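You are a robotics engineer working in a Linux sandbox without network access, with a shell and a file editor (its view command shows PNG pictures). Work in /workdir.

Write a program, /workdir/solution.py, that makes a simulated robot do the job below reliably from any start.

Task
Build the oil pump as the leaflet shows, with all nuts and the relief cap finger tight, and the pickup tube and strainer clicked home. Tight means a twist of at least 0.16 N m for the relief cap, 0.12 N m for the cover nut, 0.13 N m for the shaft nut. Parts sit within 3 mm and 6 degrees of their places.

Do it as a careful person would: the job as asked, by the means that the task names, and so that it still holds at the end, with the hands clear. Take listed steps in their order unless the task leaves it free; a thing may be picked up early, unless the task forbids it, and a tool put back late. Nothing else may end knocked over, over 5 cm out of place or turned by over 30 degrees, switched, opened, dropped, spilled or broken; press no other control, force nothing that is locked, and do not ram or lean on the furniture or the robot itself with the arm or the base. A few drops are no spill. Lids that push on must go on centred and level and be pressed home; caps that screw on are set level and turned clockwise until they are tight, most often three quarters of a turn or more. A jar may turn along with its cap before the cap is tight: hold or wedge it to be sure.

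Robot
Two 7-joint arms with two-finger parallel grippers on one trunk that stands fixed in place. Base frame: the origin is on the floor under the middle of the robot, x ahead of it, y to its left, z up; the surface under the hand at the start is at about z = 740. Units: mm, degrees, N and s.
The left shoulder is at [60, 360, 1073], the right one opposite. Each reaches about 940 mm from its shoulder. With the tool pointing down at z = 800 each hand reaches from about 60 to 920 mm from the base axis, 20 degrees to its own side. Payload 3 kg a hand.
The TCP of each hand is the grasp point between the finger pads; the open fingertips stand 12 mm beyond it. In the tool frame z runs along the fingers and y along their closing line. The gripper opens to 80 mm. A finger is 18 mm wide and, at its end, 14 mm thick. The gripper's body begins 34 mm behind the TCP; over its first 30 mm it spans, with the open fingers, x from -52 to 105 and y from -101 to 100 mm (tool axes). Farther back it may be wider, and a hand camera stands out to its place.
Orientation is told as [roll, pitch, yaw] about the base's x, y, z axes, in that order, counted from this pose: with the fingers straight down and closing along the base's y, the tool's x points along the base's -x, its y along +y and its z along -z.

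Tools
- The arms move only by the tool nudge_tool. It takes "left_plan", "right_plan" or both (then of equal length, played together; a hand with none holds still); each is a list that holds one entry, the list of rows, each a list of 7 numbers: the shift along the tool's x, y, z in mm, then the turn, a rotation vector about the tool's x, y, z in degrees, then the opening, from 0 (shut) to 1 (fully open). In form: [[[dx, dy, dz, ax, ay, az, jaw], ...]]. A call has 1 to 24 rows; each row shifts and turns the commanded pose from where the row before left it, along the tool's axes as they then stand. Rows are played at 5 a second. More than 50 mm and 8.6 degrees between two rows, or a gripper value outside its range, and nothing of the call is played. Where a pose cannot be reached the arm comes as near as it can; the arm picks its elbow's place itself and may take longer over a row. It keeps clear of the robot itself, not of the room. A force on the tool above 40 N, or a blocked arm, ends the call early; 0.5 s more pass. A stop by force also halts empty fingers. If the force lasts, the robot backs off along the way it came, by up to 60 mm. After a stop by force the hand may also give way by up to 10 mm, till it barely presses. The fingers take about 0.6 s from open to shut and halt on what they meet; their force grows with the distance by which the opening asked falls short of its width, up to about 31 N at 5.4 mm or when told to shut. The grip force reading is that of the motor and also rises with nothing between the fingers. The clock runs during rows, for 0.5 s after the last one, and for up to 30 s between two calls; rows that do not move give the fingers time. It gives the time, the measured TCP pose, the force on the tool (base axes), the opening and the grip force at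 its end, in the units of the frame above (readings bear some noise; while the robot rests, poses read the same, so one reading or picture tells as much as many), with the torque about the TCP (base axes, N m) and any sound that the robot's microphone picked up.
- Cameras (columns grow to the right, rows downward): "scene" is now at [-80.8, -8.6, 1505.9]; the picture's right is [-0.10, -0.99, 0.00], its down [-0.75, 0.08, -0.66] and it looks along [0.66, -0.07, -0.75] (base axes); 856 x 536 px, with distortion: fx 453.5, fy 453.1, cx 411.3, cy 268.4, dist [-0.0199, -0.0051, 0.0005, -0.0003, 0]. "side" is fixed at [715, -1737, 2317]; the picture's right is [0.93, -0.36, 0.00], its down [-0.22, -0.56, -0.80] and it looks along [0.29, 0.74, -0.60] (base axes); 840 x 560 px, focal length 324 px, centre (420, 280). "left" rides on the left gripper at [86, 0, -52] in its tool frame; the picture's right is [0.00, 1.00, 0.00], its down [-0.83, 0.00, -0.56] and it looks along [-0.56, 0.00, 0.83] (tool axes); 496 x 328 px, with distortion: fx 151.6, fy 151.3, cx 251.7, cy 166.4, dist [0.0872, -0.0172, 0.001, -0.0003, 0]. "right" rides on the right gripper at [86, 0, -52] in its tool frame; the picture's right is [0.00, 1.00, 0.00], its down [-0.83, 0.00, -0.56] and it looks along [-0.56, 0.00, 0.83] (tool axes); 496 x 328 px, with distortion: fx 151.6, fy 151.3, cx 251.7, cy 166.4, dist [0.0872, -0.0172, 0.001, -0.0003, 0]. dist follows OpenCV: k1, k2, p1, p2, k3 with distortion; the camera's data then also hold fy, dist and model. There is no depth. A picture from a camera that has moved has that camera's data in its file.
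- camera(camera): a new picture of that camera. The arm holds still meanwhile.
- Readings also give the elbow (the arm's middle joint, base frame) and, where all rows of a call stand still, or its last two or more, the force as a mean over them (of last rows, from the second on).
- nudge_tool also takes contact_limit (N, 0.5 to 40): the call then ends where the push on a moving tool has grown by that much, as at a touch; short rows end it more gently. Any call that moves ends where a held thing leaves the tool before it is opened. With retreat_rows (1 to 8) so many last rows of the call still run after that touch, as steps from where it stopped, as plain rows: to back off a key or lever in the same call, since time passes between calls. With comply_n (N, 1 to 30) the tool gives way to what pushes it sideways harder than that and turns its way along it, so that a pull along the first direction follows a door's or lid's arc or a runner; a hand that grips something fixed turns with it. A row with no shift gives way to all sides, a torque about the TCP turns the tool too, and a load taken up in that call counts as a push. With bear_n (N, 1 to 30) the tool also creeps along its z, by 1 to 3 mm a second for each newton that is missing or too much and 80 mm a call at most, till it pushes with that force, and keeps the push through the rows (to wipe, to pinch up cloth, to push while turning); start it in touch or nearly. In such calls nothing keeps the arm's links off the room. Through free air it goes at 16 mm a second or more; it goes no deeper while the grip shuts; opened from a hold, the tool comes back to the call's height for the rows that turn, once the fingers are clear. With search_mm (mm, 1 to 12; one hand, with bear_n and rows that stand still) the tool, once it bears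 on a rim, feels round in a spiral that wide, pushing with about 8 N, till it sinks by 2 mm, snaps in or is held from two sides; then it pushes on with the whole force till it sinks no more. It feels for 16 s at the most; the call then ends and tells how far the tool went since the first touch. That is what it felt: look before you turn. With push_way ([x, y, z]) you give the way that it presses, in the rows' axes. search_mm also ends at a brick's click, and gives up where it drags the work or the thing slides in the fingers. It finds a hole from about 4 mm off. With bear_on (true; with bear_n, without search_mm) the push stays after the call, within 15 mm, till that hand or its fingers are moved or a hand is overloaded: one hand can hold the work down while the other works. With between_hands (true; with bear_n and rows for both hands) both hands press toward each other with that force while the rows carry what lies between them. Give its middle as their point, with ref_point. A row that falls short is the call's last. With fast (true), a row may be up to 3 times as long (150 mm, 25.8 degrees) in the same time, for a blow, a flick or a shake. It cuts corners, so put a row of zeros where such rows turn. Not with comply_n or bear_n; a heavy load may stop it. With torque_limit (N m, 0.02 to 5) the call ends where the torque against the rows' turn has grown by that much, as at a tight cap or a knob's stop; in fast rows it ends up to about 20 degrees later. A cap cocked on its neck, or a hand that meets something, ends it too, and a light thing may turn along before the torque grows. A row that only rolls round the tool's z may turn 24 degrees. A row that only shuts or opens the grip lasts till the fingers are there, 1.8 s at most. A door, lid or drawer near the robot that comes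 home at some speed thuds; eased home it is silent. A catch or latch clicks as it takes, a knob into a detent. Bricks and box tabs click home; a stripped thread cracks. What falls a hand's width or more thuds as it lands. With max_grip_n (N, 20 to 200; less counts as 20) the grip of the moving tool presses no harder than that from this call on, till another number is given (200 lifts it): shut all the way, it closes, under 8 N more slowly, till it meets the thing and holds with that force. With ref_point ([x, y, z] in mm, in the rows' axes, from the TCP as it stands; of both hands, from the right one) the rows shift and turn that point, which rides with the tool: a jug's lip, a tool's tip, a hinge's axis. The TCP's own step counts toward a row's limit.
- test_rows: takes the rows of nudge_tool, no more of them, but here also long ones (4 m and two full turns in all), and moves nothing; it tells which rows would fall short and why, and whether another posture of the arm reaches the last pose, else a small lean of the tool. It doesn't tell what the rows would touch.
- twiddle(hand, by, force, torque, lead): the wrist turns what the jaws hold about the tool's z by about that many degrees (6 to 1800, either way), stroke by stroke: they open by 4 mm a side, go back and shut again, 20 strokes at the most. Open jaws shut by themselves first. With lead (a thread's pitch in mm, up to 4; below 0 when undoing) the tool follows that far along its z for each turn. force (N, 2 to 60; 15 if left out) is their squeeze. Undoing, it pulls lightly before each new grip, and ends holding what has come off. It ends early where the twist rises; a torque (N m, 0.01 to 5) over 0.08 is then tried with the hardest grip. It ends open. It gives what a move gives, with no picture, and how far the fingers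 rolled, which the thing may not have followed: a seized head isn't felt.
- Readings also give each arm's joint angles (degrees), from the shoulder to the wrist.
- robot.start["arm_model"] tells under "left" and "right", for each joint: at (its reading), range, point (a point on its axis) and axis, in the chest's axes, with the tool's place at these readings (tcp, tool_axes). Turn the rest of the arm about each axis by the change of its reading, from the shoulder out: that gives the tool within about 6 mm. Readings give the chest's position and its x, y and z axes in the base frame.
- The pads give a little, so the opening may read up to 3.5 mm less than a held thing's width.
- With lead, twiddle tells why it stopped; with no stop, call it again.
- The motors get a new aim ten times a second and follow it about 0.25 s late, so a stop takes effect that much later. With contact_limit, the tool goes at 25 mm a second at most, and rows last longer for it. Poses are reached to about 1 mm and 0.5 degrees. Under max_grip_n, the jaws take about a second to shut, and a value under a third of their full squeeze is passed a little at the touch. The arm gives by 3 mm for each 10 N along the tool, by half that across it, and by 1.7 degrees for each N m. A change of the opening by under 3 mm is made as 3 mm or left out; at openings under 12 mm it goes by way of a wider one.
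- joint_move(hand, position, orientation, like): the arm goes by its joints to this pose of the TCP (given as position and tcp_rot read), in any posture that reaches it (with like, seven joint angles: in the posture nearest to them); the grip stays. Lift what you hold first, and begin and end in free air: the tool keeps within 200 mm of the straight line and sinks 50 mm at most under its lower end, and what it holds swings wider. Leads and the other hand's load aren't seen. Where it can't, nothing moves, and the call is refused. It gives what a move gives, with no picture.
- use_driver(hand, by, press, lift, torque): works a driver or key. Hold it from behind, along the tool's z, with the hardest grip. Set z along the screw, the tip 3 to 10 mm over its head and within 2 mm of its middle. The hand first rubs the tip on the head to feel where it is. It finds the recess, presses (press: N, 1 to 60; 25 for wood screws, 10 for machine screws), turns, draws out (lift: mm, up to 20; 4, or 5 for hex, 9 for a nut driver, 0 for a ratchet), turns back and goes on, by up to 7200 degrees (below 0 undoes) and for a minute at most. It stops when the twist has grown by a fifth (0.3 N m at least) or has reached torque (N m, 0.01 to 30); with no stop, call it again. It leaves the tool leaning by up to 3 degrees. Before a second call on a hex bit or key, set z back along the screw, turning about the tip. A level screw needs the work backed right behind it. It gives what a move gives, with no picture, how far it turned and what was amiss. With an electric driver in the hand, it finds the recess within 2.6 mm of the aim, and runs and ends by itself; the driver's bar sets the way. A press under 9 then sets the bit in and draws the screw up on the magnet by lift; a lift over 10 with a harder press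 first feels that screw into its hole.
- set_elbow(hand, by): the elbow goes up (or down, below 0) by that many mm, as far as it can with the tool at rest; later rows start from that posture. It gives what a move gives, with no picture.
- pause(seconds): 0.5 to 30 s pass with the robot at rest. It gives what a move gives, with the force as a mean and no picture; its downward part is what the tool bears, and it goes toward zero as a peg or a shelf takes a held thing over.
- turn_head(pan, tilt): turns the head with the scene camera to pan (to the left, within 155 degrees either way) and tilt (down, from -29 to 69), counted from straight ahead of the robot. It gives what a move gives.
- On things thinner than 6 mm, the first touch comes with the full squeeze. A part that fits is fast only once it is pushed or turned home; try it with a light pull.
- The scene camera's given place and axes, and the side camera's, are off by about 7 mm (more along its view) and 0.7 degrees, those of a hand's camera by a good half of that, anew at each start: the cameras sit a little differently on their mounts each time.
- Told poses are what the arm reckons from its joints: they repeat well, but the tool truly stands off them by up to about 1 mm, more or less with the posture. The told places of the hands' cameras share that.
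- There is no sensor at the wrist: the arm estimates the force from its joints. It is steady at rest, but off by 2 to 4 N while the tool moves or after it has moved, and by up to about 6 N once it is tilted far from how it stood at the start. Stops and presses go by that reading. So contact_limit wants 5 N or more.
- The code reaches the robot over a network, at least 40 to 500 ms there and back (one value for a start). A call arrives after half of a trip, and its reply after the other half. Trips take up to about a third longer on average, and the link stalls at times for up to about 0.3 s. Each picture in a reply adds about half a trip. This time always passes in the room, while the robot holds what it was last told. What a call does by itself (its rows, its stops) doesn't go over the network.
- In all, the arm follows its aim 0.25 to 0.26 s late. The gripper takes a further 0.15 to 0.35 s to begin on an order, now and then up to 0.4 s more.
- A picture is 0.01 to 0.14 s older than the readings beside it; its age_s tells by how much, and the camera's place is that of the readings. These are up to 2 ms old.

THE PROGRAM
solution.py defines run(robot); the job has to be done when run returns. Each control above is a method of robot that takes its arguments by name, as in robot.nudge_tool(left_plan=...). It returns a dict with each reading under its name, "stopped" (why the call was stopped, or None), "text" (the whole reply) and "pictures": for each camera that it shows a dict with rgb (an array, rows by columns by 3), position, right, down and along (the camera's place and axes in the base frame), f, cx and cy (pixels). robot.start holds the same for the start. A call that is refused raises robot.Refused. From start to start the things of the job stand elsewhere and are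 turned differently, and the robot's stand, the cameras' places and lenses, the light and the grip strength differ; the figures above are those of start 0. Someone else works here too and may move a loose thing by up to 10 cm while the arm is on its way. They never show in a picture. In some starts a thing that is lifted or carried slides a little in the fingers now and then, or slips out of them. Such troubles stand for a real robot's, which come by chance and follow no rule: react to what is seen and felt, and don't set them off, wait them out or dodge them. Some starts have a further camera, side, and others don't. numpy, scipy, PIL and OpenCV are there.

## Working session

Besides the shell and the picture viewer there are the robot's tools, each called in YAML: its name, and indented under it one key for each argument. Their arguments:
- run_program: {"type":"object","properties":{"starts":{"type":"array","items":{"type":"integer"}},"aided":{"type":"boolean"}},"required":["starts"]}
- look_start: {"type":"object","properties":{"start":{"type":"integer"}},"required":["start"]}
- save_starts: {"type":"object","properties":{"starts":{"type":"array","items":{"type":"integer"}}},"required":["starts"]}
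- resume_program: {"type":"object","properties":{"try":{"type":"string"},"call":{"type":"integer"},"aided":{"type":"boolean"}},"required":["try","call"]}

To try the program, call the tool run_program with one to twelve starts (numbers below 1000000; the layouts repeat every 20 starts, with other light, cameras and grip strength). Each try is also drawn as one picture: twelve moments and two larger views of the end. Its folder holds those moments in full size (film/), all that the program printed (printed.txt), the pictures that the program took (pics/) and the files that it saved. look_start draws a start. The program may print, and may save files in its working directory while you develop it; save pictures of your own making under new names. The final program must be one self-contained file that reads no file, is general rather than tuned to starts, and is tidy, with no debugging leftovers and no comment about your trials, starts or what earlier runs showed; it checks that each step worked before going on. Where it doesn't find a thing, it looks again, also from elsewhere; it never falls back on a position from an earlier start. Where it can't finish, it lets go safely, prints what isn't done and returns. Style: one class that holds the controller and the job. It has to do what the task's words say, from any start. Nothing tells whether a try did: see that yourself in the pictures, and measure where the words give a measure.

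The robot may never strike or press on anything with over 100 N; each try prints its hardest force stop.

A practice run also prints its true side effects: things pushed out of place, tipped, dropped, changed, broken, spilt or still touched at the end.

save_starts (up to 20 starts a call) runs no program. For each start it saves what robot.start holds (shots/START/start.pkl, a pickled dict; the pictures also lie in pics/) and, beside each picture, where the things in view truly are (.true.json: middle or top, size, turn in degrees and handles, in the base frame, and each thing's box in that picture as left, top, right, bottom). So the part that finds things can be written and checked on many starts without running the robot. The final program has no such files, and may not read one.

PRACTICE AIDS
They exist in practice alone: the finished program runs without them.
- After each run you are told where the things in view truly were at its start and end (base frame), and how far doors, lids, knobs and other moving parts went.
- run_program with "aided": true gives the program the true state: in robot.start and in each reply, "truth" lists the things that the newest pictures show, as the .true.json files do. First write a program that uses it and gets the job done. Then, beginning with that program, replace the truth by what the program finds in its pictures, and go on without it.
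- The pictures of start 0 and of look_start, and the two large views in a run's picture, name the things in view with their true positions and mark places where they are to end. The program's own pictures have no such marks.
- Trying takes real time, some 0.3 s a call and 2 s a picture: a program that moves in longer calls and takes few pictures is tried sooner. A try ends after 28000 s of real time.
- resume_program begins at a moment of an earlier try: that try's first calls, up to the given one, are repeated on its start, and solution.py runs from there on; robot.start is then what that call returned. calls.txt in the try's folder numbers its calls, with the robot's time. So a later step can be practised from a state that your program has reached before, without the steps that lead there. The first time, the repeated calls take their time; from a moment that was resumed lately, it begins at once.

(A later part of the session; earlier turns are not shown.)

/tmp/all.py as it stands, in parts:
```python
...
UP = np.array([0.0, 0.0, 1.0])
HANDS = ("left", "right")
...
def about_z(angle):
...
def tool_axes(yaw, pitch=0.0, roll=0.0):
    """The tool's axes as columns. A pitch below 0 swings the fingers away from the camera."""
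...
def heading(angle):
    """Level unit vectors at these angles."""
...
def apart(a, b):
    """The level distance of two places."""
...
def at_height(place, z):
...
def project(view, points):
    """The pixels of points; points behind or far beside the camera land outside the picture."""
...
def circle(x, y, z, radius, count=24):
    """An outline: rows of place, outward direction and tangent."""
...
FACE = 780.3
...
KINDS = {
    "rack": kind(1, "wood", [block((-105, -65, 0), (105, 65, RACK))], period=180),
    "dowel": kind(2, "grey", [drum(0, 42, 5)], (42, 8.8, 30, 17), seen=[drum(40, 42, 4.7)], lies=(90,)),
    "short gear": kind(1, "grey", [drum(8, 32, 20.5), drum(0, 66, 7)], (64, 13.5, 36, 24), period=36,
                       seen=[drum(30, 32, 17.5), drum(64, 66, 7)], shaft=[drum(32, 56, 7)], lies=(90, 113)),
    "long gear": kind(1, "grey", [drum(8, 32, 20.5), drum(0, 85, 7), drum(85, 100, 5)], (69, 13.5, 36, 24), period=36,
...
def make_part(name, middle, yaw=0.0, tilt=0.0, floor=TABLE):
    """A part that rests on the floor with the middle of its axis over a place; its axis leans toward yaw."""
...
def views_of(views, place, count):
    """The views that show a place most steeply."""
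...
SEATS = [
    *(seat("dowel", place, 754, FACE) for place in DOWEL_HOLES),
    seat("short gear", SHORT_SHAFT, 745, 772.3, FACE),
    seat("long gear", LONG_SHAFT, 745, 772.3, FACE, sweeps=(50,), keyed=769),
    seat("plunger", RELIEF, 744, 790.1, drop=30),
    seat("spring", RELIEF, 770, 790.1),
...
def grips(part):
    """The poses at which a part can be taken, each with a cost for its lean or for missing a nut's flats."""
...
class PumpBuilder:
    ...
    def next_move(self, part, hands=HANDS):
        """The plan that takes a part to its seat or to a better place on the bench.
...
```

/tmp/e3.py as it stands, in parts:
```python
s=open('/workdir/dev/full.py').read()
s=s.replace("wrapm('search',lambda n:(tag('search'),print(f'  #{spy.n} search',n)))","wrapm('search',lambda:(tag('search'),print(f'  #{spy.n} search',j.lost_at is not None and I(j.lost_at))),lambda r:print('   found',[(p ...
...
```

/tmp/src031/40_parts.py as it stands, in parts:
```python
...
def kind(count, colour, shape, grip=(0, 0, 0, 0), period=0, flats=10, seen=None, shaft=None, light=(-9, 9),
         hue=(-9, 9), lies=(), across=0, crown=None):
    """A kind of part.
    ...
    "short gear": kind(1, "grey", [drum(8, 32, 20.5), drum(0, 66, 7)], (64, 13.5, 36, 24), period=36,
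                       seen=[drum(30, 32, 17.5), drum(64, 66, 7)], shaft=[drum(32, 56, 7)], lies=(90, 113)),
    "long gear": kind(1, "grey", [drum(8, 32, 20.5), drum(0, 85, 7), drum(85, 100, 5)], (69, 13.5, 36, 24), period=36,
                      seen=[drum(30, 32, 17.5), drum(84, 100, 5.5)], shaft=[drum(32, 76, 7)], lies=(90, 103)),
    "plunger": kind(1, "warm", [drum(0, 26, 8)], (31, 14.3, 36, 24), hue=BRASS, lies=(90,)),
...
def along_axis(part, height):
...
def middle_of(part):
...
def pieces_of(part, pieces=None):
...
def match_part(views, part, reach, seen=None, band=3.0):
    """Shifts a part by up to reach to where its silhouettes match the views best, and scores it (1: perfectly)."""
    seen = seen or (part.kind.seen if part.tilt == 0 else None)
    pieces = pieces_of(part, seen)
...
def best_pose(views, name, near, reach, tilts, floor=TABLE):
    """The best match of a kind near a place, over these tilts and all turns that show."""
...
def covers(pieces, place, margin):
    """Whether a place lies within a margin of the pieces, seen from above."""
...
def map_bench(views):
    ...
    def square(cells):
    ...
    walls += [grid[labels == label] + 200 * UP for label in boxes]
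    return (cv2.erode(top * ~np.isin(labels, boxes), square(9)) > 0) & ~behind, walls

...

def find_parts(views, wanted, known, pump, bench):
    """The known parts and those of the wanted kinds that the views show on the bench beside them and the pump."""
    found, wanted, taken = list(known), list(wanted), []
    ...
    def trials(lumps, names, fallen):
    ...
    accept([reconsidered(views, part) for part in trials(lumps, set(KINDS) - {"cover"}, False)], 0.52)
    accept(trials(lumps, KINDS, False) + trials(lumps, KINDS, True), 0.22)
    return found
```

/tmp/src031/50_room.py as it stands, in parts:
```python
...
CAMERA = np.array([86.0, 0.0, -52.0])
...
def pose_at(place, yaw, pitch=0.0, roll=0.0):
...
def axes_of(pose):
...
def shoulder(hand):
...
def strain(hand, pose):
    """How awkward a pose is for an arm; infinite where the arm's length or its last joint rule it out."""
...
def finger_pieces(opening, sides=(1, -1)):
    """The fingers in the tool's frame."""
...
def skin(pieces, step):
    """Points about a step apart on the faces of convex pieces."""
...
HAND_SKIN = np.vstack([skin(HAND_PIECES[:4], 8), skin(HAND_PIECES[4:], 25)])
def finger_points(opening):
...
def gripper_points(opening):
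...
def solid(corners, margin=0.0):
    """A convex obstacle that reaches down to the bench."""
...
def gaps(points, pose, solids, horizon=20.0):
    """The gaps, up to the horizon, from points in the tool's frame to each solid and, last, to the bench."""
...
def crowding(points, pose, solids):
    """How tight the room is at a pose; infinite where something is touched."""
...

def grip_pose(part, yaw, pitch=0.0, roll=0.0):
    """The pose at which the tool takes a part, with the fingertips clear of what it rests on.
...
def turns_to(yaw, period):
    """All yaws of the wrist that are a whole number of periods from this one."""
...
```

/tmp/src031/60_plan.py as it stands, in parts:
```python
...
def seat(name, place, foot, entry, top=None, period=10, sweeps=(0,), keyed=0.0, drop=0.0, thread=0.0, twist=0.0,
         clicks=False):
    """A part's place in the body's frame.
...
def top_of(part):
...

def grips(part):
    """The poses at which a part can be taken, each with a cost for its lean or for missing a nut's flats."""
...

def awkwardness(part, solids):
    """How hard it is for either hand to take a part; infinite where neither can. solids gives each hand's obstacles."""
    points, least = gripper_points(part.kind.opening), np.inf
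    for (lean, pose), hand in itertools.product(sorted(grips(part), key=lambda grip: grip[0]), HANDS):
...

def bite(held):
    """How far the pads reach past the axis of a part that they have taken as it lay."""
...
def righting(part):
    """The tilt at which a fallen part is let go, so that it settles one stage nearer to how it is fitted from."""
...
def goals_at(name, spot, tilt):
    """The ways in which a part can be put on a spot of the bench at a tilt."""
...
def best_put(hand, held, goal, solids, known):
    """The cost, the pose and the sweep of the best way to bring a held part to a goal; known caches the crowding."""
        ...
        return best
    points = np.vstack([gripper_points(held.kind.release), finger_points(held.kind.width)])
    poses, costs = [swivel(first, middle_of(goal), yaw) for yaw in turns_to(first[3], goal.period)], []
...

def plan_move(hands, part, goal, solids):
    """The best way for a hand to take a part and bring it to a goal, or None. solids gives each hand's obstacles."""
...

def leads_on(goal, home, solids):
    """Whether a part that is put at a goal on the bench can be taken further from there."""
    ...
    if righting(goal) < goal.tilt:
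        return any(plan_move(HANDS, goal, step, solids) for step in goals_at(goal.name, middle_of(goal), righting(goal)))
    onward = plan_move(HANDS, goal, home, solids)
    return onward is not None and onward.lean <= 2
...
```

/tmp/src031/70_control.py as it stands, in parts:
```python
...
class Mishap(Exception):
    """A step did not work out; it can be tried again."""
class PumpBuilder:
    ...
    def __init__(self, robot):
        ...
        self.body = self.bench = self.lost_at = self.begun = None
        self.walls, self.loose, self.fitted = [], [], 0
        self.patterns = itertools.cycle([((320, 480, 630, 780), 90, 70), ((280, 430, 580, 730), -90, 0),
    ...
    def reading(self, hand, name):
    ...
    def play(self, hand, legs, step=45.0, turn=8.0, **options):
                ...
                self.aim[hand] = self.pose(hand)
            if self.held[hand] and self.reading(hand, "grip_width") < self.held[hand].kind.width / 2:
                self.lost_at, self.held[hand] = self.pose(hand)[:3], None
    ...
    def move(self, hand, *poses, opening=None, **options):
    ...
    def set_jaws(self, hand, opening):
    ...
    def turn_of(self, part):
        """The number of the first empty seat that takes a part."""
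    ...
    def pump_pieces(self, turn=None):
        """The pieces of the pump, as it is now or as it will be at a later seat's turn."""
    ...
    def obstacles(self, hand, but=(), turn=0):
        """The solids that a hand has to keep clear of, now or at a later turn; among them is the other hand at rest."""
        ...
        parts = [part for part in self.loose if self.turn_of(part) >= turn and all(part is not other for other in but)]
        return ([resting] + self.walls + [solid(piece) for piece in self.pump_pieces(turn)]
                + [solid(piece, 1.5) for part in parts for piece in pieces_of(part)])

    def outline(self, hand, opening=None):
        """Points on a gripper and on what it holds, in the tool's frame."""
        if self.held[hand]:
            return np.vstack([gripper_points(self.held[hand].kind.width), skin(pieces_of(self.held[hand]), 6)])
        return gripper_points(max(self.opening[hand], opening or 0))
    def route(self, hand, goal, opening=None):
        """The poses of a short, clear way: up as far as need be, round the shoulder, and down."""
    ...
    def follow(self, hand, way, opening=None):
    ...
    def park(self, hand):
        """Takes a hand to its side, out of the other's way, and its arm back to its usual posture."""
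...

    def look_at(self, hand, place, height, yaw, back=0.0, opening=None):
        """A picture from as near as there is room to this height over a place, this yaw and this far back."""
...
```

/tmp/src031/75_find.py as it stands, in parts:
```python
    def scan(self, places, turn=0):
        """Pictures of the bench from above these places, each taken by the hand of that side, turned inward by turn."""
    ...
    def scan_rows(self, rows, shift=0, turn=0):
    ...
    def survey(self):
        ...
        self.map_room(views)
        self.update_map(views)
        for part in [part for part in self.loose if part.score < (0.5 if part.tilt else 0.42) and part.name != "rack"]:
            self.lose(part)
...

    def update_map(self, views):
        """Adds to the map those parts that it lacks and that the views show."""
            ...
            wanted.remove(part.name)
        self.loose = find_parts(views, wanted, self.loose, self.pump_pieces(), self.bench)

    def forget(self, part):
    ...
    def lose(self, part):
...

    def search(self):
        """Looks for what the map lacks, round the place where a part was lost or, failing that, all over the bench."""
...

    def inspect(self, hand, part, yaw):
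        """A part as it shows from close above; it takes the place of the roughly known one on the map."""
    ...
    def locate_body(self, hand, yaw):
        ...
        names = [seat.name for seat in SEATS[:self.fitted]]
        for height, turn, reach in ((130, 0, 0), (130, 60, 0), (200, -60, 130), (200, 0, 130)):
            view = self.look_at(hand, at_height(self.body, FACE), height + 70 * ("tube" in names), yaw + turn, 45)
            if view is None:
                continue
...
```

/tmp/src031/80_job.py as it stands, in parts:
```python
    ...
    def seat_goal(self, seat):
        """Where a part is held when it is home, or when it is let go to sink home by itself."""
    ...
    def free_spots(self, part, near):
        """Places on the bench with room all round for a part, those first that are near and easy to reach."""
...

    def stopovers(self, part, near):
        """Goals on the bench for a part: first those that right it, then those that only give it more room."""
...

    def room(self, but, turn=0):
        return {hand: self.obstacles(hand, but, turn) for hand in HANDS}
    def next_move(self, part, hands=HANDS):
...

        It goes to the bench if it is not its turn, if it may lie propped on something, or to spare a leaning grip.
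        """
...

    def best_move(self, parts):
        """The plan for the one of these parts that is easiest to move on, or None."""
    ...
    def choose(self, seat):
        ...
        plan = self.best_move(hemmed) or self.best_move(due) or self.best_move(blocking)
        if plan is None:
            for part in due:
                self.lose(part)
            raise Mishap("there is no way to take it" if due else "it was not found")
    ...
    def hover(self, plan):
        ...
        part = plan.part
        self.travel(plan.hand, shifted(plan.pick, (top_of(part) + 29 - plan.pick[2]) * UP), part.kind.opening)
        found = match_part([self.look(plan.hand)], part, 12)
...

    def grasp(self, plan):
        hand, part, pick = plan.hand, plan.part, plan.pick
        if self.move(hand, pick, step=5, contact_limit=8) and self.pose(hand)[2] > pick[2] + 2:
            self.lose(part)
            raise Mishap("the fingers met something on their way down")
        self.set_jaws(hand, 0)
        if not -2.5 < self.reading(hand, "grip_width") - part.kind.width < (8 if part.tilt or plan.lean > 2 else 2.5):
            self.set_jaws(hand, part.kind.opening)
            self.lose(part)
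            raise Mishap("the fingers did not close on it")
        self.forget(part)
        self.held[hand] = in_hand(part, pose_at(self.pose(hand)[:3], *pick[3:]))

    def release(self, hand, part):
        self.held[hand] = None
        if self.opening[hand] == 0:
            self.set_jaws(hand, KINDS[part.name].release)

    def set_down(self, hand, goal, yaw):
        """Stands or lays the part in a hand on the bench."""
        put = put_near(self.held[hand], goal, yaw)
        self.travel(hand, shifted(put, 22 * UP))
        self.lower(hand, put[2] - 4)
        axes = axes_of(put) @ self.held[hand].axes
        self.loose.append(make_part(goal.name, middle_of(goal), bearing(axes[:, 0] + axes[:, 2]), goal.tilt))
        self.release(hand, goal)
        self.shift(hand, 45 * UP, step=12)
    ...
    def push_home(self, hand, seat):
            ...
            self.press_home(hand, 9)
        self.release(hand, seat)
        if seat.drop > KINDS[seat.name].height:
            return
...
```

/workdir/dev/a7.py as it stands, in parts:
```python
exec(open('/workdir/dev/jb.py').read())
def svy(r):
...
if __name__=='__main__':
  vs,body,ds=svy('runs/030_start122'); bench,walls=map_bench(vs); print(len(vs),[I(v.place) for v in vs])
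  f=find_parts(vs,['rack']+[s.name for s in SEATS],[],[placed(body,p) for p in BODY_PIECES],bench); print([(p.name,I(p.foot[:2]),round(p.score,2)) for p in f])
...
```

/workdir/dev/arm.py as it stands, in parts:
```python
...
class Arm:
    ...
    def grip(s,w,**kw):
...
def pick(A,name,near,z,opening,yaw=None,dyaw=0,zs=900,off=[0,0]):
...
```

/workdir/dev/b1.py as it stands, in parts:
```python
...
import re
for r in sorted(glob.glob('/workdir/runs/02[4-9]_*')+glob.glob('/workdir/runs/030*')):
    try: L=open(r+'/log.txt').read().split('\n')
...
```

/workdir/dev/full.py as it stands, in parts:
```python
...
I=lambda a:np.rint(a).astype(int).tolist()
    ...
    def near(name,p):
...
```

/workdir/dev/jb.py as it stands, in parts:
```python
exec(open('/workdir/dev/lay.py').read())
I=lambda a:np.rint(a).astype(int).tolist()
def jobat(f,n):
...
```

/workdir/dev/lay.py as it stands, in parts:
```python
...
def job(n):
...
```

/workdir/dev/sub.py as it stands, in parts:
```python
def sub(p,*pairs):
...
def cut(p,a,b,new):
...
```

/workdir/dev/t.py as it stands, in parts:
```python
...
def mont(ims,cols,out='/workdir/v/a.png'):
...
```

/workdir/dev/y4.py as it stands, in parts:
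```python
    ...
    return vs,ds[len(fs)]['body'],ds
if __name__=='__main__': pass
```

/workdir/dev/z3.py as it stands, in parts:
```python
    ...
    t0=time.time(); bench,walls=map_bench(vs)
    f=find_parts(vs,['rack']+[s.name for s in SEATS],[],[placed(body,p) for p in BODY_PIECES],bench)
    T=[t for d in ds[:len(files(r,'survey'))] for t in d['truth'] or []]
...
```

```bash
cd /workdir; sed -i "s#/workdir/runs/02\[4-9\]_\*#/workdir/runs/02[5-9]_*#" dev/b1.py; python dev/b1.py 2>&1 | tail -30
```

```text
Traceback (most recent call last):
  File "/workdir/dev/b1.py", line 12, in <module>
    g=[x for x in L[:i] if x.startswith('#') and ' t' in x[:8]]; k=max(q for q,x in enumerate(g) if ' nudge1 ' in x and re.search(r' g\d',x) and float(re.search(r' g(-?\d+)',x).group(1))>10); tg=float(re.search(r' t([\d.]+)',g[k]).group(1)); tp=float(re.search(r' t([\d.]+)',g[-1]).group(1))
                                                                   ~~~^^^^^^^^^^^^^^^^^^^^^^^^^^^^^^^^^^^^^^^^^^^^^^^^^^^^^^^^^^^^^^^^^^^^^^^^^^^^^^^^^^^^^^^^^^^^^^^^^^^^^^^^^^^^^^^^^^^^^^^^
ValueError: max() iterable argument is empty
```

```bash
cd /workdir; sed -i "s#/workdir/runs/02\[5-9\]_\*#/workdir/runs/02[7-9]_*#" dev/b1.py; python dev/b1.py 2>&1 | tail -30 | cut -c1-160
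```

```text
tart100 bush 9         row 3/11 dt 1.6 calls 1 moved 0 z 882 body fr [-127.   29.] land [-125.   27.] from pick 2
tart100 drive gear 14  row 4/9 dt 1.9 calls 1 moved 35 z 850 body fr [  70. -157.] land [  89. -188.] from pick 2
tart107 bush 9         row 4/11 dt 1.7 calls 1 moved 11 z 889 body fr [-100.  -11.] land [-125.   18.] from pick 30
tart114 bush 9         row 14/16 dt 3.7 calls 1 moved 288 z 891 body fr [-36.  62.] land [ 24. 139.] from pick 255
tart114 bush 9         row 12/24 dt 3.2 calls 1 moved 12 z 797 body fr [  1. 135.] land [  5. 155.] from pick 9
tart106 short gear 2   row 5/9 dt 2.0 calls 1 moved 47 z 924 body fr [ 4. 81.] land [ 26. 124.] from pick 0
tart106 bush 9         row 4/11 dt 1.7 calls 1 moved 7 z 869 body fr [-103.  -60.] land [-109.  -69.] from pick 7
tart116 bush 8         row 4/13 dt 1.5 calls 1 moved 53 z 850 body fr [403. 165.] land [445. 193.] from pick 2
tart120 short gear 2   row 4/10 dt 2.1 calls 1 moved 3 z 922 body fr [-114.  135.] land [-114.  141.] from pick 3
tart120 bush 9         row 4/11 dt 2.1 calls 1 moved 14 z 889 body fr [-112.   25.] land [-125.   37.] from pick 7
tart120 strainer 17    row 12/17 dt 3.5 calls 1 moved 301 z 897 body fr [  19. -204.] land [  17. -268.] from pick 242
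tart122 spring 5       row 10/10 dt 2.9 calls 1 moved 292 z 857 body fr [-56. -11.] land [-62. -75.] from pick 233
tart126 dowel 0        row 9/13 dt 2.7 calls 1 moved 216 z 906 body fr [-87.  45.] land [-144.   50.] from pick 161
tart126 shaft nut 15   row 9/9 dt 2.7 calls 1 moved 123 z 779 body fr [ 164. -107.] land [ 166. -107.] from pick 124
tart128 cover 7        row 4/16 dt 1.9 calls 1 moved 1 z 883 body fr [ 137. -188.] land [ 139. -189.] from pick 0
tart128 shaft nut 15   row 4/19 dt 2.1 calls 1 moved 8 z 856 body fr [ 286. -183.] land [ 293. -189.] from pick 1
tart130 bush 9         row 4/12 dt 1.7 calls 1 moved 66 z 852 body fr [ -43. -310.] land [ -28. -368.] from pick 23
tart134 dowel 0        row 9/13 dt 2.8 calls 1 moved 176 z 906 body fr [-88.  65.] land [-315.   82.] from pick 51
```

```bash
cd /workdir; for n in 141 143 145 147 150 154; do echo == $n; awk '/FAILED dowel|FAILED short|DROP cover \[/{c++} c<1' runs/031_start$n/printed.txt | cut -c1-110 | head -16; done
```

```text
== 141
survey t140 n19 [('short gear', 113, 0.53)]
  #76 hover doubt dowel
  #80 hover doubt dowel
#84 DROP dowel [543, 36, 907] body frame [-27, 170]
  #84 recover left
  #84 search [543, 36, 907]
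   found [('dowel', [531, 105, 775], 0, 0.69)]
#118 DROP dowel [602, -100, 858] body frame [27, 32]
  #118 recover right
  #119 search [602, -100, 858]
   found [('dowel', [603, -76, 761], 0, 0.51)]
  #129 dowel: there is no way to take it
  #129 recover left
  #129 search [603, -76, 761]
   found [('dowel', [473, 7, 761], 0, 0.41)]
  #142 dowel: it is no longer where it was seen
== 143
survey t130 n19 []
#80 DROP dowel [648, 76, 907] body frame [-64, -139]
  #80 recover left
  #80 search [648, 76, 907]
   found [('dowel', [650, 143, 775], 0, 0.73)]
#112 DROP dowel [561, -97, 858] body frame [27, 31]
  #112 recover left
  #113 search [561, -97, 858]
   found [('dowel', [532, -151, 745], 90, 0.75)]
  #123 dowel: there is no way to take it
  #123 recover right
  #123 search [532, -151, 745]
   found [('dowel', [531, -151, 745], 90, 0.68)]
  #132 dowel: there is no way to take it
== 145
survey t135 n19 []
#78 DROP dowel [568, -8, 858] body frame [8, 40]
  #78 recover left
  #79 search [568, -8, 858]
   found [('dowel', [633, 326, 775], 0, 0.34)]
  #89 dowel: it is no longer where it was seen
  #89 recover left
  #90 search [633, 326, 775]
   found [('dowel', [598, 229, 745], 90, 0.37)]
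  #118 dowel: there is no way to take it
  #118 recover left
  #119 search [598, 229, 745]
   found [('dowel', [640, 43, 761], 0, 0.23)]
  #127 dowel: there is no way to take it
== 147
survey t130 n19 []
#82 DROP dowel [571, 25, 907] body frame [-110, 80]
  #82 recover left
  #82 search [571, 25, 907]
   found [('dowel', [587, 107, 775], 0, 0.59)]
#114 DROP dowel [522, -112, 859] body frame [26, 31]
  #114 recover left
  #115 search [522, -112, 859]
   found [('dowel', [682, 52, 765], 0, 0.24)]
  #128 dowel: it is no longer where it was seen
  #128 recover left
  #129 search [682, 52, 765]
   found [('dowel', [580, 63, 745], 90, 0.33)]
  #137 dowel: there is no way to take it
  #137 recover left
  #137 search [580, 63, 745]
== 150
survey t145 n19 []
#80 DROP dowel [634, 156, 906] body frame [-120, -203]
  #80 recover left
  #80 search [634, 156, 906]
   found [('dowel', [586, 197, 765], 0, 0.6)]
  #103 proud dowel -1.5
  #109 dowel: it is no longer where it was seen
  #109 recover right
  #110 search [586, 197, 765]
   found [('dowel', [605, 226, 759], 90, 0.81)]
  #121 dowel: there is no way to take it
  #121 recover left
  #121 search [605, 226, 759]
   found [('dowel', [605, 225, 759], 90, 0.76)]
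  #129 dowel: there is no way to take it
== 154
survey t121 n19 []
  #78 set down shaft nut 0.0
#91 DROP dowel [587, 125, 906] body frame [-159, 75]
  #91 recover left
  #91 search [587, 125, 906]
   found [('dowel', [584, 173, 775], 0, 0.65)]
#123 DROP dowel [562, -27, 906] body frame [-8, 43]
  #123 recover left
  #123 search [562, -27, 906]
   found [('dowel', [580, 38, 761], 0, 0.86)]
  #142 SLID dowel tool [-0.6, 0.3, 7.6] tilt 2
#161 DROP short gear [691, -62, 924] body frame [34, 170]
  #161 recover right
  #161 search [691, -62, 924]
   found [('short gear', [715, -70, 773], 0, 0.56)]
  #179 short gear: it slipped out of the fingers
```

```bash
cd /workdir; cat > dev/b2.py <<'E'
exec(open('/workdir/dev/jb.py').read())
j=job(3); 
for name in KINDS:
    for tilt in KINDS[name].lies:
        row=[]
        for yaw in (0,60,120,180,240,300):
            j=job(3); j.fitted=[s.name for s in SEATS].index(name); j.loose=[p for p in j.loose if p.name=='rack']; p=make_part(name,(500,-260),yaw,tilt); j.loose.append(p)
            pl=j.next_move(p); row.append(f"{pl.goal.tilt:.0f}{'d' if pl.direct else ''}/p{pl.pick[4]:.0f}>{pl.put[4]:.0f}" if pl else '-')
        print(name,tilt,row,'grips',len(grips(p)),flush=True)
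E
time python dev/b2.py
```

```text
dowel 90 ['7/p40>-43', '7/p40>-43', '7/p40>-43', '7/p40>-43', '7/p-30>53', '7/p40>-43'] grips 90
short gear 90 ['0/p45>-45', '0/p45>-45', '0/p35>-55', '0/p45>-45', '0/p49>-40', '0/p45>-45'] grips 450
short gear 113 ['90/p10>-13', '90/p10>-13', '90/p10>-13', '90/p-10>13', '90/p-10>13', '90/p-10>13'] grips 174
long gear 90 ['0/p45>-45', '0/p45>-45', '0/p40>-50', '0/p45>-45', '0/p49>-40', '0/p45>-45'] grips 450
long gear 103 ['0/p50>-53', '0/p50>-53', '0/p49>-53', '0/p50>-53', '0/p49>-53', '0/p50>-53'] grips 270
plunger 90 ['16/p50>-24', '16/p50>-24', '16/p40>-34', '16/p50>-24', '16/p-30>44', '16/p50>-24'] grips 90
spring 90 ['11/p50>-29', '11/p50>-29', '11/p40>-39', '11/p50>-29', '11/p-30>49', '11/p50>-29'] grips 90
relief cap 90 ['24/p35>-31', '24/p35>-31', '24/p35>-31', '24/p-30>36', '24/p-30>36', '24/p-30>36'] grips 270
relief cap 180 ['108/p-29>43', '108/p-29>43', '108/p-29>43', '108/p-29>43', '108/p-29>43', '108/p-29>43'] grips 165
bush 80 ['19/p50>-11', '19/p45>-16', '19/p40>-21', '19/p50>-11', '19/p44>-16', '19/p50>-11'] grips 270
bush 180 ['108/p43>-29', '108/p43>-29', '108/p43>-29', '108/p43>-29', '108/p43>-29', '108/p43>-29'] grips 855
cover nut 110 ['32/p50>-28', '32/p50>-28', '32/p-30>48', '32/p-30>48', '32/p-30>48', '32/p-30>48'] grips 140
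cover nut 180 ['108/p-29>43', '108/p-29>43', '108/p-29>43', '108/p-29>43', '108/p-29>43', '108/p-29>43'] grips 165
drive gear 180 ['108/p-29>43', '108/p-29>43', '108/p-29>43', '108/p-29>43', '108/p-29>43', '108/p-29>43'] grips 855
shaft nut 110 ['34/p45>-31', '34/p45>-31', '34/p-30>46', '34/p-30>46', '34/p-30>46', '34/p-30>46'] grips 174
shaft nut 180 ['108/p-29>43', '108/p-29>43', '108/p-29>43', '108/p-29>43', '108/p-29>43', '108/p-29>43'] grips 165
tube 77.1 ['0d/p40>-37', '0d/p35>-42', '0d/p25>-52', '0d/p40>-37', '0d/p-30>47', '0d/p-30>47'] grips 450
tube 180 ['108/p49>-23', '108/p49>-23', '108/p49>-23', '108/p49>-23', '108/p49>-23', '108/p49>-23'] grips 855
real	2m12.928s
user	2m11.959s
sys	0m0.309s
```

```bash
cd /workdir; cat > dev/b3.py <<'E'
exec(open('/workdir/dev/jb.py').read())
CASES=[('031_start141',129,'dowel'),('031_start143',123,'dowel'),('031_start143',132,'dowel'),('031_start150',121,'dowel'),('031_start152',106,'dowel'),('031_start157',259,'spring'),('030_start122',226,'spring'),('031_start152',192,'long gear'),('031_start141',224,'short gear'),('031_start154',867,'cover nut'),('031_start147',695,'relief cap'),('031_start157',415,'cover')]
def before(r,n): return [f for f in sorted(glob.glob(f'/workdir/runs/{r}/*.pkl')) if os.path.basename(f)[:4].isdigit() and int(os.path.basename(f)[:4])<=n]
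if __name__=='__main__':
  ims=[]
  for r,n,name in CASES:
    fs=before(r,n); nad=[f for f in fs[-4:] if 'nadir' in f or 'hover' in f]
    if nad: v=loadview(nad[0]); p=[unslim(q) for q in v.d['loose'] if q['name']==name]; p=min(p,key=lambda q:apart(q.foot,v.tcp))
    else:
        nx=[f for f in before(r,n+30) if f not in fs][0]; vs=[loadview(f) for f in fs[-4:]]
        import re; m=re.findall(r"found \[\('%s', \[(\d+), (-?\d+), (\d+)"%name,open(f'/workdir/runs/{r}/printed.txt').read().split(f'#{n} ')[0])[-1]; p=np.array(m,float); v=views_of(vs,p,1)[0]
    im=show(v,p,60 if nad else 40,2.5 if nad else 3.75).copy(); cv2.putText(im,f'{r[-3:]} {n} {name}',(4,14),0,.5,(255,255,0)); ims.append(im)
  mont(ims,4)
E
python dev/b3.py
```

```text
(no output)
```

View /workdir/v/a.png

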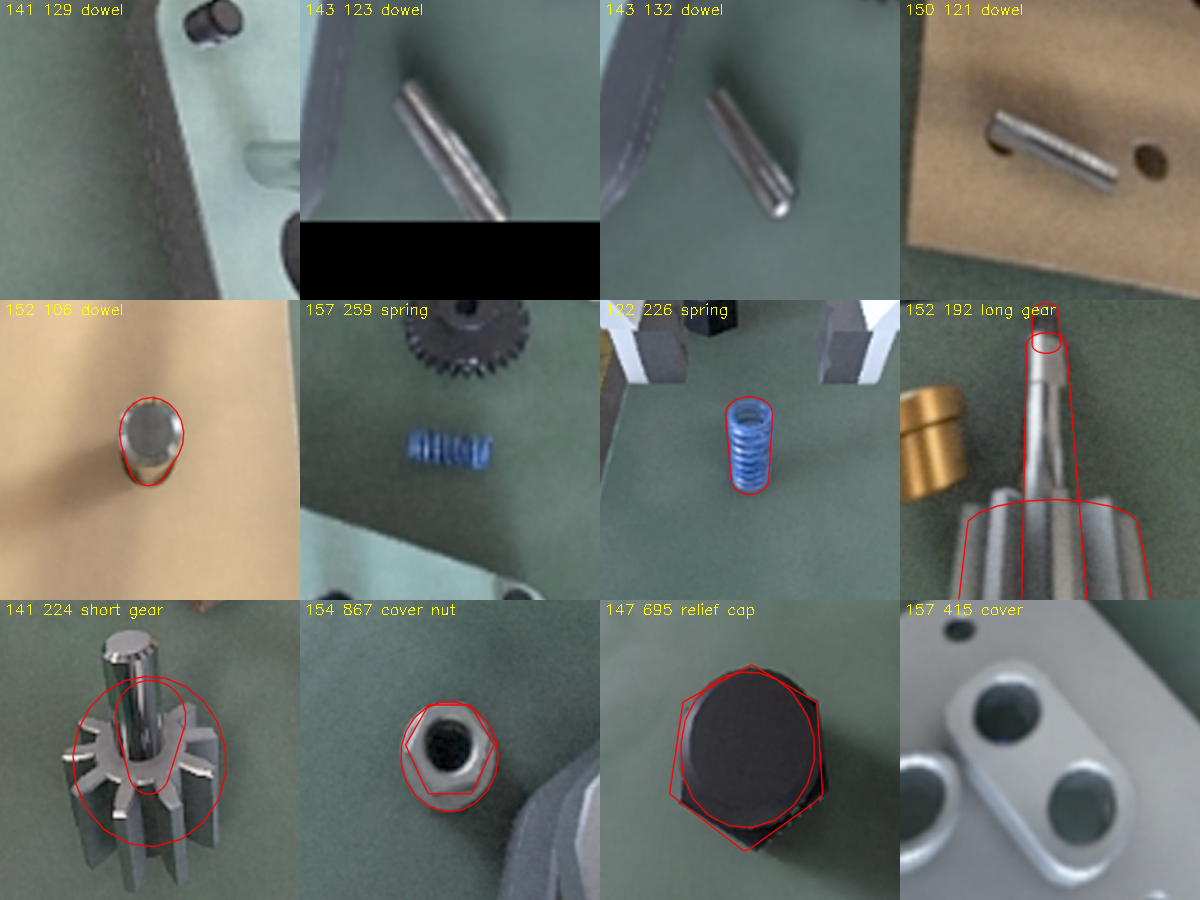

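```bash
cd /workdir; cat > dev/b4.py <<'E'
exec(open('/workdir/dev/b3.py').read().split("if __name__")[0])
ims=[]
for r,n,p in (('031_start143',539,(990,-380,748)),('031_start150',447,(990,-434,748)),('031_start145',204,(922,-535,759)),('031_start147',279,(840,-560,759))):
    vs=[loadview(f) for f in before(r,n)[-4:]]; v=min(vs,key=lambda v:apart(v.place,p)); im=gam(v.rgb).astype(np.uint8).copy(); cv2.circle(im,tuple(int(a) for a in project(v,np.array(p,float))),8,(255,0,0),1); ims.append(im)
mont(ims,2)
E
python dev/b4.py
```

```text
(no output)
```

View /workdir/v/a.png

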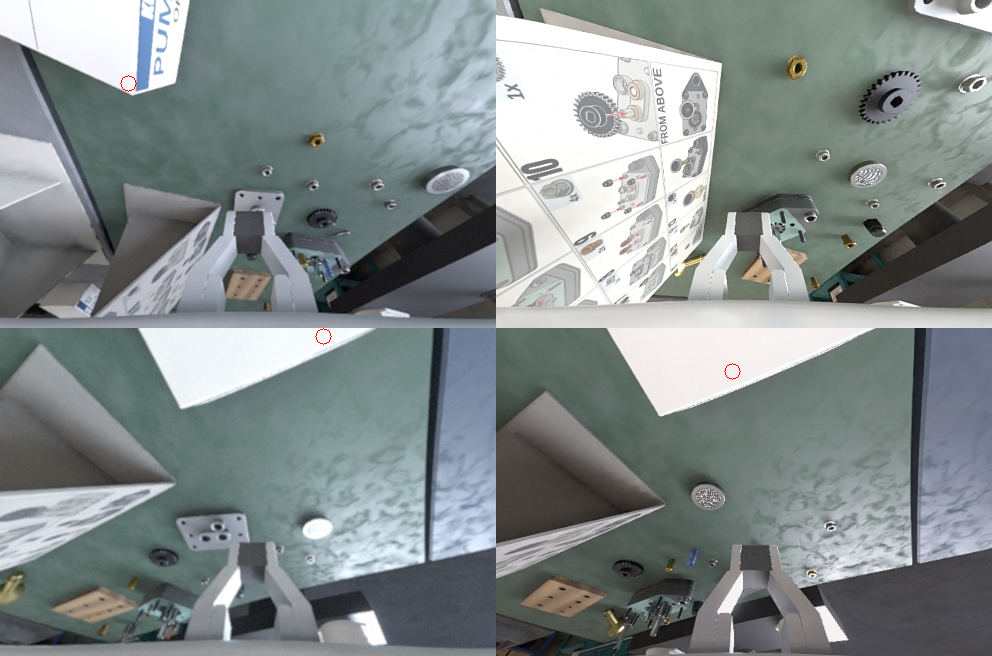

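```bash
cd /workdir; cat > /tmp/e1.py <<'E'
exec(open('/workdir/dev/sub.py').read())
# ---- perception
sub('40_parts.py',
 'lies=(90, 113))','lies=(31, 90, 113))','lies=(90, 103))','lies=(31, 90, 103))',
 'seen = seen or (part.kind.seen if part.tilt == 0 else None)','seen = seen or (part.kind.seen if part.tilt < 45 else None)',
 '''    return (cv2.erode(top * ~np.isin(labels, boxes), square(9)) > 0) & ~behind, walls''',
 '''    in_reach = np.min([np.linalg.norm((grid - shoulder(hand))[..., :2], axis=-1) for hand in HANDS], 0) < 870
    return (cv2.erode(top * ~np.isin(labels, boxes), square(9)) > 0) & ~behind & in_reach, walls''',
 '''def find_parts(views, wanted, known, pump, bench):
    """The known parts and those of the wanted kinds that the views show on the bench beside them and the pump."""''',
 '''def find_parts(views, wanted, known, pump, bench, poorest):
    """The known parts and those of the wanted kinds that the views show on the bench beside them and the pump.

    Those that match no better than poorest are left out.
    """''',
 'trials(lumps, KINDS, True), 0.22)','trials(lumps, KINDS, True), poorest)')
# ---- room
sub('50_room.py','''def grip_pose(part''','''def viewpoint(place, height, yaw, back, aside=0.0):
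    """The tool's pose that has its camera so far above, behind and beside a place."""
    return pose_at(place + about_z(yaw) @ [-back, aside, height] - tool_axes(yaw) @ CAMERA, yaw)


def grip_pose(part''')
# ---- plan
cut('60_plan.py','def grips(part):','def awkwardness','''def grip(lean, pose, opening, rough=False):
    """A way to take a part; lean is its cost. A rough one is good for nothing but to move the part elsewhere."""
    return Record(lean=lean, pick=pose, opening=opening, rough=rough)


def grips(part):
    """The proper ways to take a part, each with a cost for its lean or for missing a nut's flats."""
    yaws = turns_to(part.yaw + part.kind.across, part.kind.flats)
    if part.tilt % 180:
        leans = itertools.product(range(-30, 56, 5), (0, -12, 12, -24, 24))
        ways = [((pitch / 40) ** 2 + abs(roll) / 4, pose) for pitch, roll in leans for yaw in turns_to(part.yaw, 180)
                for pose in [grip_pose(part, yaw, pitch, roll)] if bite(in_hand(part, pose)) > 2.5]
    elif part.tilt:
        ways = [((pitch / 40) ** 2, grip_pose(part, yaw, pitch)) for pitch in range(-29, 56, 6) for yaw in yaws]
    else:
        skews = (0, 15, 30, 45) if part.kind.flats == 60 else (0,)
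        ways = [(0.3 * abs(pitch) + 1.5 * abs(roll) + 9 * (skew > 0), grip_pose(part, yaw + skew, pitch, roll))
                for pitch, roll, skew in itertools.product((0, -8, 8, -16, 16, -26, 26), (0, -5, 5), skews) for yaw in yaws]
    return [grip(lean, pose, part.kind.opening) for lean, pose in ways]


def rough_grips(part):
    """Ways to get some hold of a part from any side, with the fingers no further open than they must be."""
    points, ways = skin(pieces_of(part), 2.5), []
    for skew, pitch, off in itertools.product(range(-180, 180, 15), (0, -13, 13, -26, 26, -40, 40), (0, -6, 6)):
        axes = tool_axes(part.yaw + skew, pitch)
        centre = points.mean(0) + off * heading(part.yaw + skew)
        own = (points - centre) @ about_z(part.yaw + skew)
        across = own[np.abs(own[:, 0]) < 11 + abs(pitch) / 3, 1]
        opening = np.ptp(across) + 8
        place = centre + axes[:, 1] * (across.max() + across.min()) / 2
        place[2] = max(part.floor + 1.5 + np.abs(axes[2]) @ [9, 0, 12], top_of(part) - 27)
        place[:2] += axes[:2, 2] / axes[2, 2] * np.clip(place[2] - centre[2], 0, 12)
        cost = 10 + abs(pitch) / 10 + abs(off) / 3 + 2 * abs(np.sin(np.radians(2 * skew)))
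        ways += [grip(cost, pose_at(place, yaw, pitch), opening, True) for yaw in turns_to(part.yaw + skew, 360) if opening < 80]
    return ways


''')
cut('60_plan.py','    points, least = gripper_points(part.kind.opening), np.inf','def bite(','''    least = np.inf
    for way, hand in itertools.product(sorted(grips(part), key=lambda way: way.lean), HANDS):
        if way.lean + 0.5 < least and strain(hand, way.pick) < np.inf:
            least = min(least, way.lean + crowding(gripper_points(way.opening), way.pick, solids[hand]))
    return least


def in_hand(part, pose):
    """A part in the frame of a tool that has taken it at a pose; the pads set it along and midway between them."""
    own = axes_of(pose).T @ part.axes
    up = own[:, 2] * [1, 0, 1] / np.linalg.norm(own[::2, 2])
    ahead = np.cross(np.cross(up, UP) if part.tilt else own[:, 1], up)
    ahead /= np.linalg.norm(ahead)
    axes = np.column_stack([ahead, np.cross(up, ahead), up])
    hold = axes_of(pose).T @ (part.foot + part.axes @ part.kind.hold - pose[:3]) * [1, 0, 1]
    return Record(**{**vars(part), "foot": hold - axes @ part.kind.hold, "axes": axes},
                  width=part.kind.width, release=part.kind.release)


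def taken(part, way):
    """A part in the frame of the tool that has taken it; in a rough grip it is as it lay."""
    if not way.rough:
        return in_hand(part, way.pick)
    own = {"foot": (part.foot - way.pick[:3]) @ axes_of(way.pick), "axes": axes_of(way.pick).T @ part.axes}
    return Record(**{**vars(part), **own}, width=9.0, release=way.opening)


''')
sub('60_plan.py','gripper_points(held.kind.release), finger_points(held.kind.width)','gripper_points(held.release), finger_points(held.width)')
cut('60_plan.py','def plan_move(','def leads_on(','''def plan_move(hands, part, ways, goal, solids):
    """The best of these ways to take a part and bring it to a goal, or None. solids gives each hand's obstacles."""
    picks = [(way.lean + strain(hand, way.pick), hand, way) for way in ways for hand in hands]
    own, best, known = [solid(piece, -3) for piece in pieces_of(part)], Record(cost=np.inf), {}
    for cost, hand, way in sorted(picks, key=lambda pick: pick[0]):
        if cost >= best.cost:
            break
        cost += crowding(gripper_points(way.opening), way.pick, solids[hand])
        if cost < best.cost and crowding(HAND_SKIN, way.pick, own) < np.inf:
            more, put, sweep = best_put(hand, taken(part, way), goal, solids[hand], known)
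            cost += more + (0 if put is None else abs(put[3] - way.pick[3]) / 600)
            if cost < best.cost:
                best = Record(**vars(way), cost=cost, part=part, hand=hand, put=put, sweep=sweep, goal=goal)
    return best if best.cost < np.inf else None


''')
sub('60_plan.py','''        return any(plan_move(HANDS, goal, step, solids) for step in goals_at(goal.name, middle_of(goal), righting(goal)))
    onward = plan_move(HANDS, goal, home, solids)''','''        steps = goals_at(goal.name, middle_of(goal), righting(goal))
        return any(plan_move(HANDS, goal, grips(goal), step, solids) for step in steps)
    onward = plan_move(HANDS, goal, grips(goal), home, solids)''')
# ---- control
sub('70_control.py',
 'self.walls, self.loose, self.fitted = [], [], 0','self.walls, self.snags, self.loose, self.fitted = [], [], [], 0',
 '< self.held[hand].kind.width / 2:','< self.held[hand].width / 2:',
 '''        return ([resting] + self.walls + [solid(piece) for piece in self.pump_pieces(turn)]
                + [solid(piece, 1.5) for part in parts for piece in pieces_of(part)])''',
 '''        return ([resting] + self.walls + self.snags + [solid(piece) for piece in self.pump_pieces(turn)]
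                + [solid(piece - 3 * UP * (part.name == "rack"), 1.5) for part in parts for piece in pieces_of(part)])''',
 'gripper_points(self.held[hand].kind.width), skin(','gripper_points(self.reading(hand, "grip_width")), skin(')
cut('70_control.py','    def look_at(',None,'''    def look_from(self, hand, poses, opening=None):
        """A picture from the first of these poses that has room, or None."""
        self.park(HANDS[hand == "left"])
        points, solids = self.outline(hand, opening), self.obstacles(hand)
        clear = (pose for pose in poses if strain(hand, pose) < 1.3 and gaps(points, pose, solids).min() > 11)
        for way in filter(None, (self.route(hand, pose, opening) for pose in itertools.islice(clear, 12))):
            self.follow(hand, way, opening)
            return self.look(hand)
        return None

    def look_at(self, hand, place, height, yaw, back=0.0, opening=None):
        """A picture from as near as there is room to this height over a place, this yaw and this far back."""
        changes = sorted(itertools.product(range(-270, 271, 15), range(0, 200, 15), range(0, 130, 15)),
                         key=lambda change: 0.25 * abs(change[0]) + change[1] + 0.9 * change[2])
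        poses = (viewpoint(place, height + higher, yaw + turn, back + further) for turn, further, higher in changes)
        return self.look_from(hand, poses, opening)

    def look_across(self, hand, yaw):
        """A picture of the pump from beside it, so that the part in the hand does not hang over its open bores."""
        centre, pump = at_height(self.body, FACE), self.pump_pieces()
        poses = [viewpoint(centre, height, yaw + turn, 45, side * aside) for turn in range(-270, 271, 15)
                 for height in (130, 160, 190) for side in (1, -1) for aside in (100, 120, 140)]
        poses.sort(key=lambda pose: apart(pose, self.aim[hand]) + 2 * apart(pose, centre) + pose[2] + abs(pose[3] - yaw) / 4)
        return self.look_from(hand, (pose for pose in poses if not covers(pump, pose, 45)))

''')
# ---- find
sub('75_find.py','''        self.update_map(views)
        for part in [part for''','''        self.update_map(views, 0.22)
        for part in [part for''',
 'def update_map(self, views):','def update_map(self, views, poorest):','self.pump_pieces(), self.bench)','self.pump_pieces(), self.bench, poorest)')
cut('75_find.py','    def search(self):','    def inspect(','''    def check_map(self, views, parts):
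        """Takes those of these parts off the map that the views do not show in their places."""
        for part in parts:
            if match_part(views_of(views, part.foot, 4), part, 6).score < 0.25:
                self.forget(part)

    def search(self):
        """Looks for what the map lacks, round the place where a part was lost or, failing that, all over the bench."""
        count, near, self.lost_at = len(self.loose), self.lost_at, None
        if near is not None:
            views = self.scan([near[:2] + way for way in ((-150, 80), (-150, -80), (0, -80), (0, 80))])
            self.check_map(views, [part for part in self.loose if part.name != "rack" and apart(part.foot, near) < 140])
            self.update_map(views, 0.36)
        if len(self.loose) <= count:
            views = self.scan_rows(*next(self.patterns))
            self.check_map(views, self.loose)
            self.update_map(views, 0.22)

''')
cut('75_find.py','        for height, turn, reach in ((130, 0, 0)','            if view is None:','''        centre, higher = at_height(self.body, FACE), 70 * ("tube" in names)
        looks = [(functools.partial(self.look_at, hand, centre, height + higher, yaw + turn, 45), reach)
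                 for height, turn, reach in ((130, 0, 0), (130, 60, 0), (200, -60, 130), (200, 0, 130))]
        for look, reach in [(functools.partial(self.look_across, hand, yaw), 0)] * bool(self.held[hand]) + looks:
            view = look()
''')
# ---- job
cut('80_job.py','    def stopovers(','    def room(','''    def stopovers(self, part, near, rough=False):
        """Goals on the bench for a part: first those that right it, then those that only give it more room."""
        tilts = [righting(part)] + [tilt for tilt in part.kind.lies if righting(part) < tilt <= part.tilt]
        for tilt, spot in itertools.product([part.tilt] if rough else tilts, self.free_spots(part, near)):
            yield from goals_at(part.name, spot, tilt)

''')
cut('80_job.py','        It goes to the bench if it is not its turn','    def best_move(','''        It goes to the bench if it is not its turn, if it has fallen over or may lie propped on something, or to spare
        a leaning grip. If it cannot be taken properly, a rough grip moves it to open ground.
        """
        turn, ways = self.turn_of(part), grips(part)
        solids, later, home = self.room([part]), self.room([part], turn), self.seat_goal(SEATS[turn])
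        propped = any(covers(pieces_of(other), along_axis(part, height), 10) for other in self.loose
                      if other is not part for height in (0, part.kind.height))
        ready = turn == self.fitted and (part.tilt == 0 or (part.name == "tube" and not propped))
        plan = plan_move(hands, part, ways, home, solids) if ready else None
        if plan and plan.lean <= 2:
            return Record(**vars(plan), direct=True)
        for rough in (False,) if plan else (False, True):
            ways = usable(hands, rough_grips(part) if rough else ways, solids)
            for goal in self.stopovers(part, middle_of(part), rough) if ways else ():
                relay = plan_move(hands, part, ways, goal, solids)
                if relay and (plan is None or relay.lean < plan.lean) and (rough or leads_on(goal, home, later)):
                    return Record(**vars(relay), direct=False)
        return plan and Record(**vars(plan), direct=True)

''')
sub('60_plan.py','def awkwardness(','''def usable(hands, ways, solids):
    """Those of these ways to take a part for which one of the hands has the reach and the room."""
    return [way for way in ways if any(strain(hand, way.pick) < np.inf
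                                       and crowding(gripper_points(way.opening), way.pick, solids[hand]) < np.inf for hand in hands)]


def awkwardness(''')
sub('80_job.py','''        if plan is None:
            for part in due:''','''        if plan is None:
            self.snags = []
            for part in due:''',
 '* UP), part.kind.opening)','* UP), plan.opening)')
cut('80_job.py','    def grasp(self, plan):','    def set_down(','''    def grasp(self, plan):
        """Takes hold of a part. Where the fingers meet something, they are kept away from there in the next try."""
        hand, part, pick = plan.hand, plan.part, plan.pick
        if self.move(hand, pick, step=5, contact_limit=8) and self.pose(hand)[2] > pick[2] + 2:
            tips = [piece @ axes_of(pick).T + pick[:3] for piece in finger_pieces(plan.opening + 10)[:2]]
            self.snags += [solid(tip, -4) for tip in tips]
            self.lose(part)
            raise Mishap("the fingers met something on their way down")
        self.set_jaws(hand, 0)
        held = taken(part, plan) if plan.rough else in_hand(part, pose_at(self.pose(hand)[:3], *pick[3:]))
        leeway = 80 if plan.rough else 8 if part.tilt or plan.lean > 2 else 2.5
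        if not -2.5 < self.reading(hand, "grip_width") - held.width < leeway:
            self.set_jaws(hand, plan.opening)
            self.lose(part)
            raise Mishap("the fingers did not close on it")
        self.forget(part)
        self.held[hand], self.snags = held, []

    def release(self, hand, opening):
        self.held[hand] = None
        if self.opening[hand] == 0:
            self.set_jaws(hand, opening)

''')
sub('80_job.py','self.release(hand, goal)','self.release(hand, self.held[hand].release)',
 '''        self.release(hand, seat)
        if seat.drop''','''        self.release(hand, KINDS[seat.name].release)
        if seat.drop''','''        self.release(hand, seat)
        if way is None''','''        self.release(hand, KINDS[seat.name].release)
        if way is None''')
E
python /tmp/e1.py; ./mk.sh; sed -i 's/p for p in BODY_PIECES\],bench)/p for p in BODY_PIECES],bench,.22)/; s/for p in BODY_PIECES\],bench)$/for p in BODY_PIECES],bench,.22)/' dev/z3.py
cat > dev/b5.py <<'E'
exec(open('/workdir/dev/b3.py').read().split("if __name__")[0])
for r,n,name,at,tilt,floor in (('031_start143',123,'dowel',(532,-151),90,740),('031_start150',121,'dowel',(605,226),90,754),('031_start157',259,'spring',(602,-88),90,740),('030_start122',232,'spring',None,90,740),('031_start152',106,'dowel',(510,-94),0,740),('031_start141',224,'short gear',(465,295),31,740)):
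    fs=before(r,n); j,d=jobat(fs[-1],int(r[-3:])); vs=[loadview(f) for f in [f for f in fs if 'search' in f][-4:]]
    j.loose=[p for p in j.loose if p.name!=name]
    if at is None: at=middle_of([p for p in find_parts(vs,[name],j.loose,j.pump_pieces(),j.bench,.3) if p.name==name][0]); vs=[loadview(f) for f in [f for f in fs if 'search' in f][-4:]]
    p=best_pose(views_of(vs,np.array([*at[:2],745.]),4),name,at,12,[tilt],floor); j.loose.append(p); t0=time.time(); pl=j.next_move(p)
    print(r,name,I(middle_of(p)),round(p.yaw),round(p.score,2),pl and (pl.hand,pl.rough,round(pl.cost,1),I(pl.pick),round(pl.opening),I(pl.put),pl.goal.tilt),round(time.time()-t0))
E
python dev/b5.py
```

```text
031_start143 dowel [532, -151, 745] 48 0.68 ('right', True, np.float64(14.8), [533, -153, 755, -57, 13, 0], 51, [481, -168, 755, 75, 13, 0], 90) 1
031_start150 dowel [605, 226, 759] 65 0.81 ('left', False, np.float64(4.1), [613, 243, 770, -115, -30, 0], 30, [489, 100, 782, 0, 53, 0], 7) 0
031_start157 spring [602, -88, 748] 83 0.87 ('left', True, np.float64(13.1), [602, -88, 754, -217, 0, 0], 47, [630, 40, 754, -120, 0, 0], 90) 2Traceback (most recent call last):
  File "/workdir/dev/b5.py", line 5, in <module>
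    if at is None: at=middle_of([p for p in find_parts(vs,[name],j.loose,j.pump_pieces(),j.bench,.3) if p.name==name][0]); vs=[loadview(f) for f in [f for f in fs if 'search' in f][-4:]]
                                ~~~~~~~~~~~~~~~~~~~~~~~~~~~~~~~~~~~~~~~~~~~~~~~~~~~~~~~~~~~~~~~~~~~~~~~~~~~~~~~~~~~~~^^^
IndexError: list index out of range
```

```bash
cd /workdir; grep -A3 "spring" runs/030_start122/printed.txt | head -8 | cut -c1-120; sed -i "s/('030_start122',232,'spring',None,90,740)/('030_start122',245,'spring',(0,0),90,740)/" dev/b5.py; ls runs/030_start122/*.pkl | awk -F/ '{print $3}' | awk -F_ '$1>215 && $1<260' | tr '\n' ' '
```

```text
spring: it slipped out of the fingers
  #215 recover right
  #216 search [569, 23, 857]
   found [('spring', [505, 31, 748], 90, 0.86)]
spring: there is no way to take it
  #227 recover left
  #227 search [505, 31, 748]
   found [('spring', [505, 31, 748], 90, 0.86)]
0220_search.pkl 0223_search.pkl 0225_search.pkl 0227_search.pkl 0229_search.pkl 0231_search.pkl 0233_search.pkl 0235_search.pkl 0238_nadir_spring.pkl 0243_search.pkl 0246_search.pkl 0249_search.pkl 0251_search.pkl 0253_search.pkl 0255_search.pkl 0257_search.pkl 0259_search.pkl 
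```

```bash
cd /workdir; sed -i "s/('030_start122',245,'spring',(0,0),90,740)/('030_start122',228,'spring',(505,31),90,740)/" dev/b5.py; python dev/b5.py | tail -3
```

```text
030_start122 spring [505, 31, 748] 93 0.86 ('right', True, np.float64(18.7), [503, 35, 756, 123, 26, 0], 39, [356, 98, 756, 210, 26, 0], 90) 2
031_start152 dowel [521, -95, 761] 0 0.37 None 4
031_start141 short gear [470, 299, 772] 330 0.52 ('left', False, np.float64(0.4), [483, 292, 799, -30, 15, 0], 36, [450, 311, 804, -80, -16, 0], 0.0) 1
```

```bash
cd /workdir; cat > dev/b4.py <<'E'
exec(open('/workdir/dev/b3.py').read().split("if __name__")[0])
ims=[]
for r,n,p in (('031_start152',116,(513,-88,770)),('031_start141',129,(603,-76,761))):
    vs=[loadview(f) for f in before(r,n)[-4:]]; ims+=[show(v,np.array(p,float),40,3.5) for v in vs]
mont(ims,4)
E
python dev/b4.py
```

```text
(no output)
```

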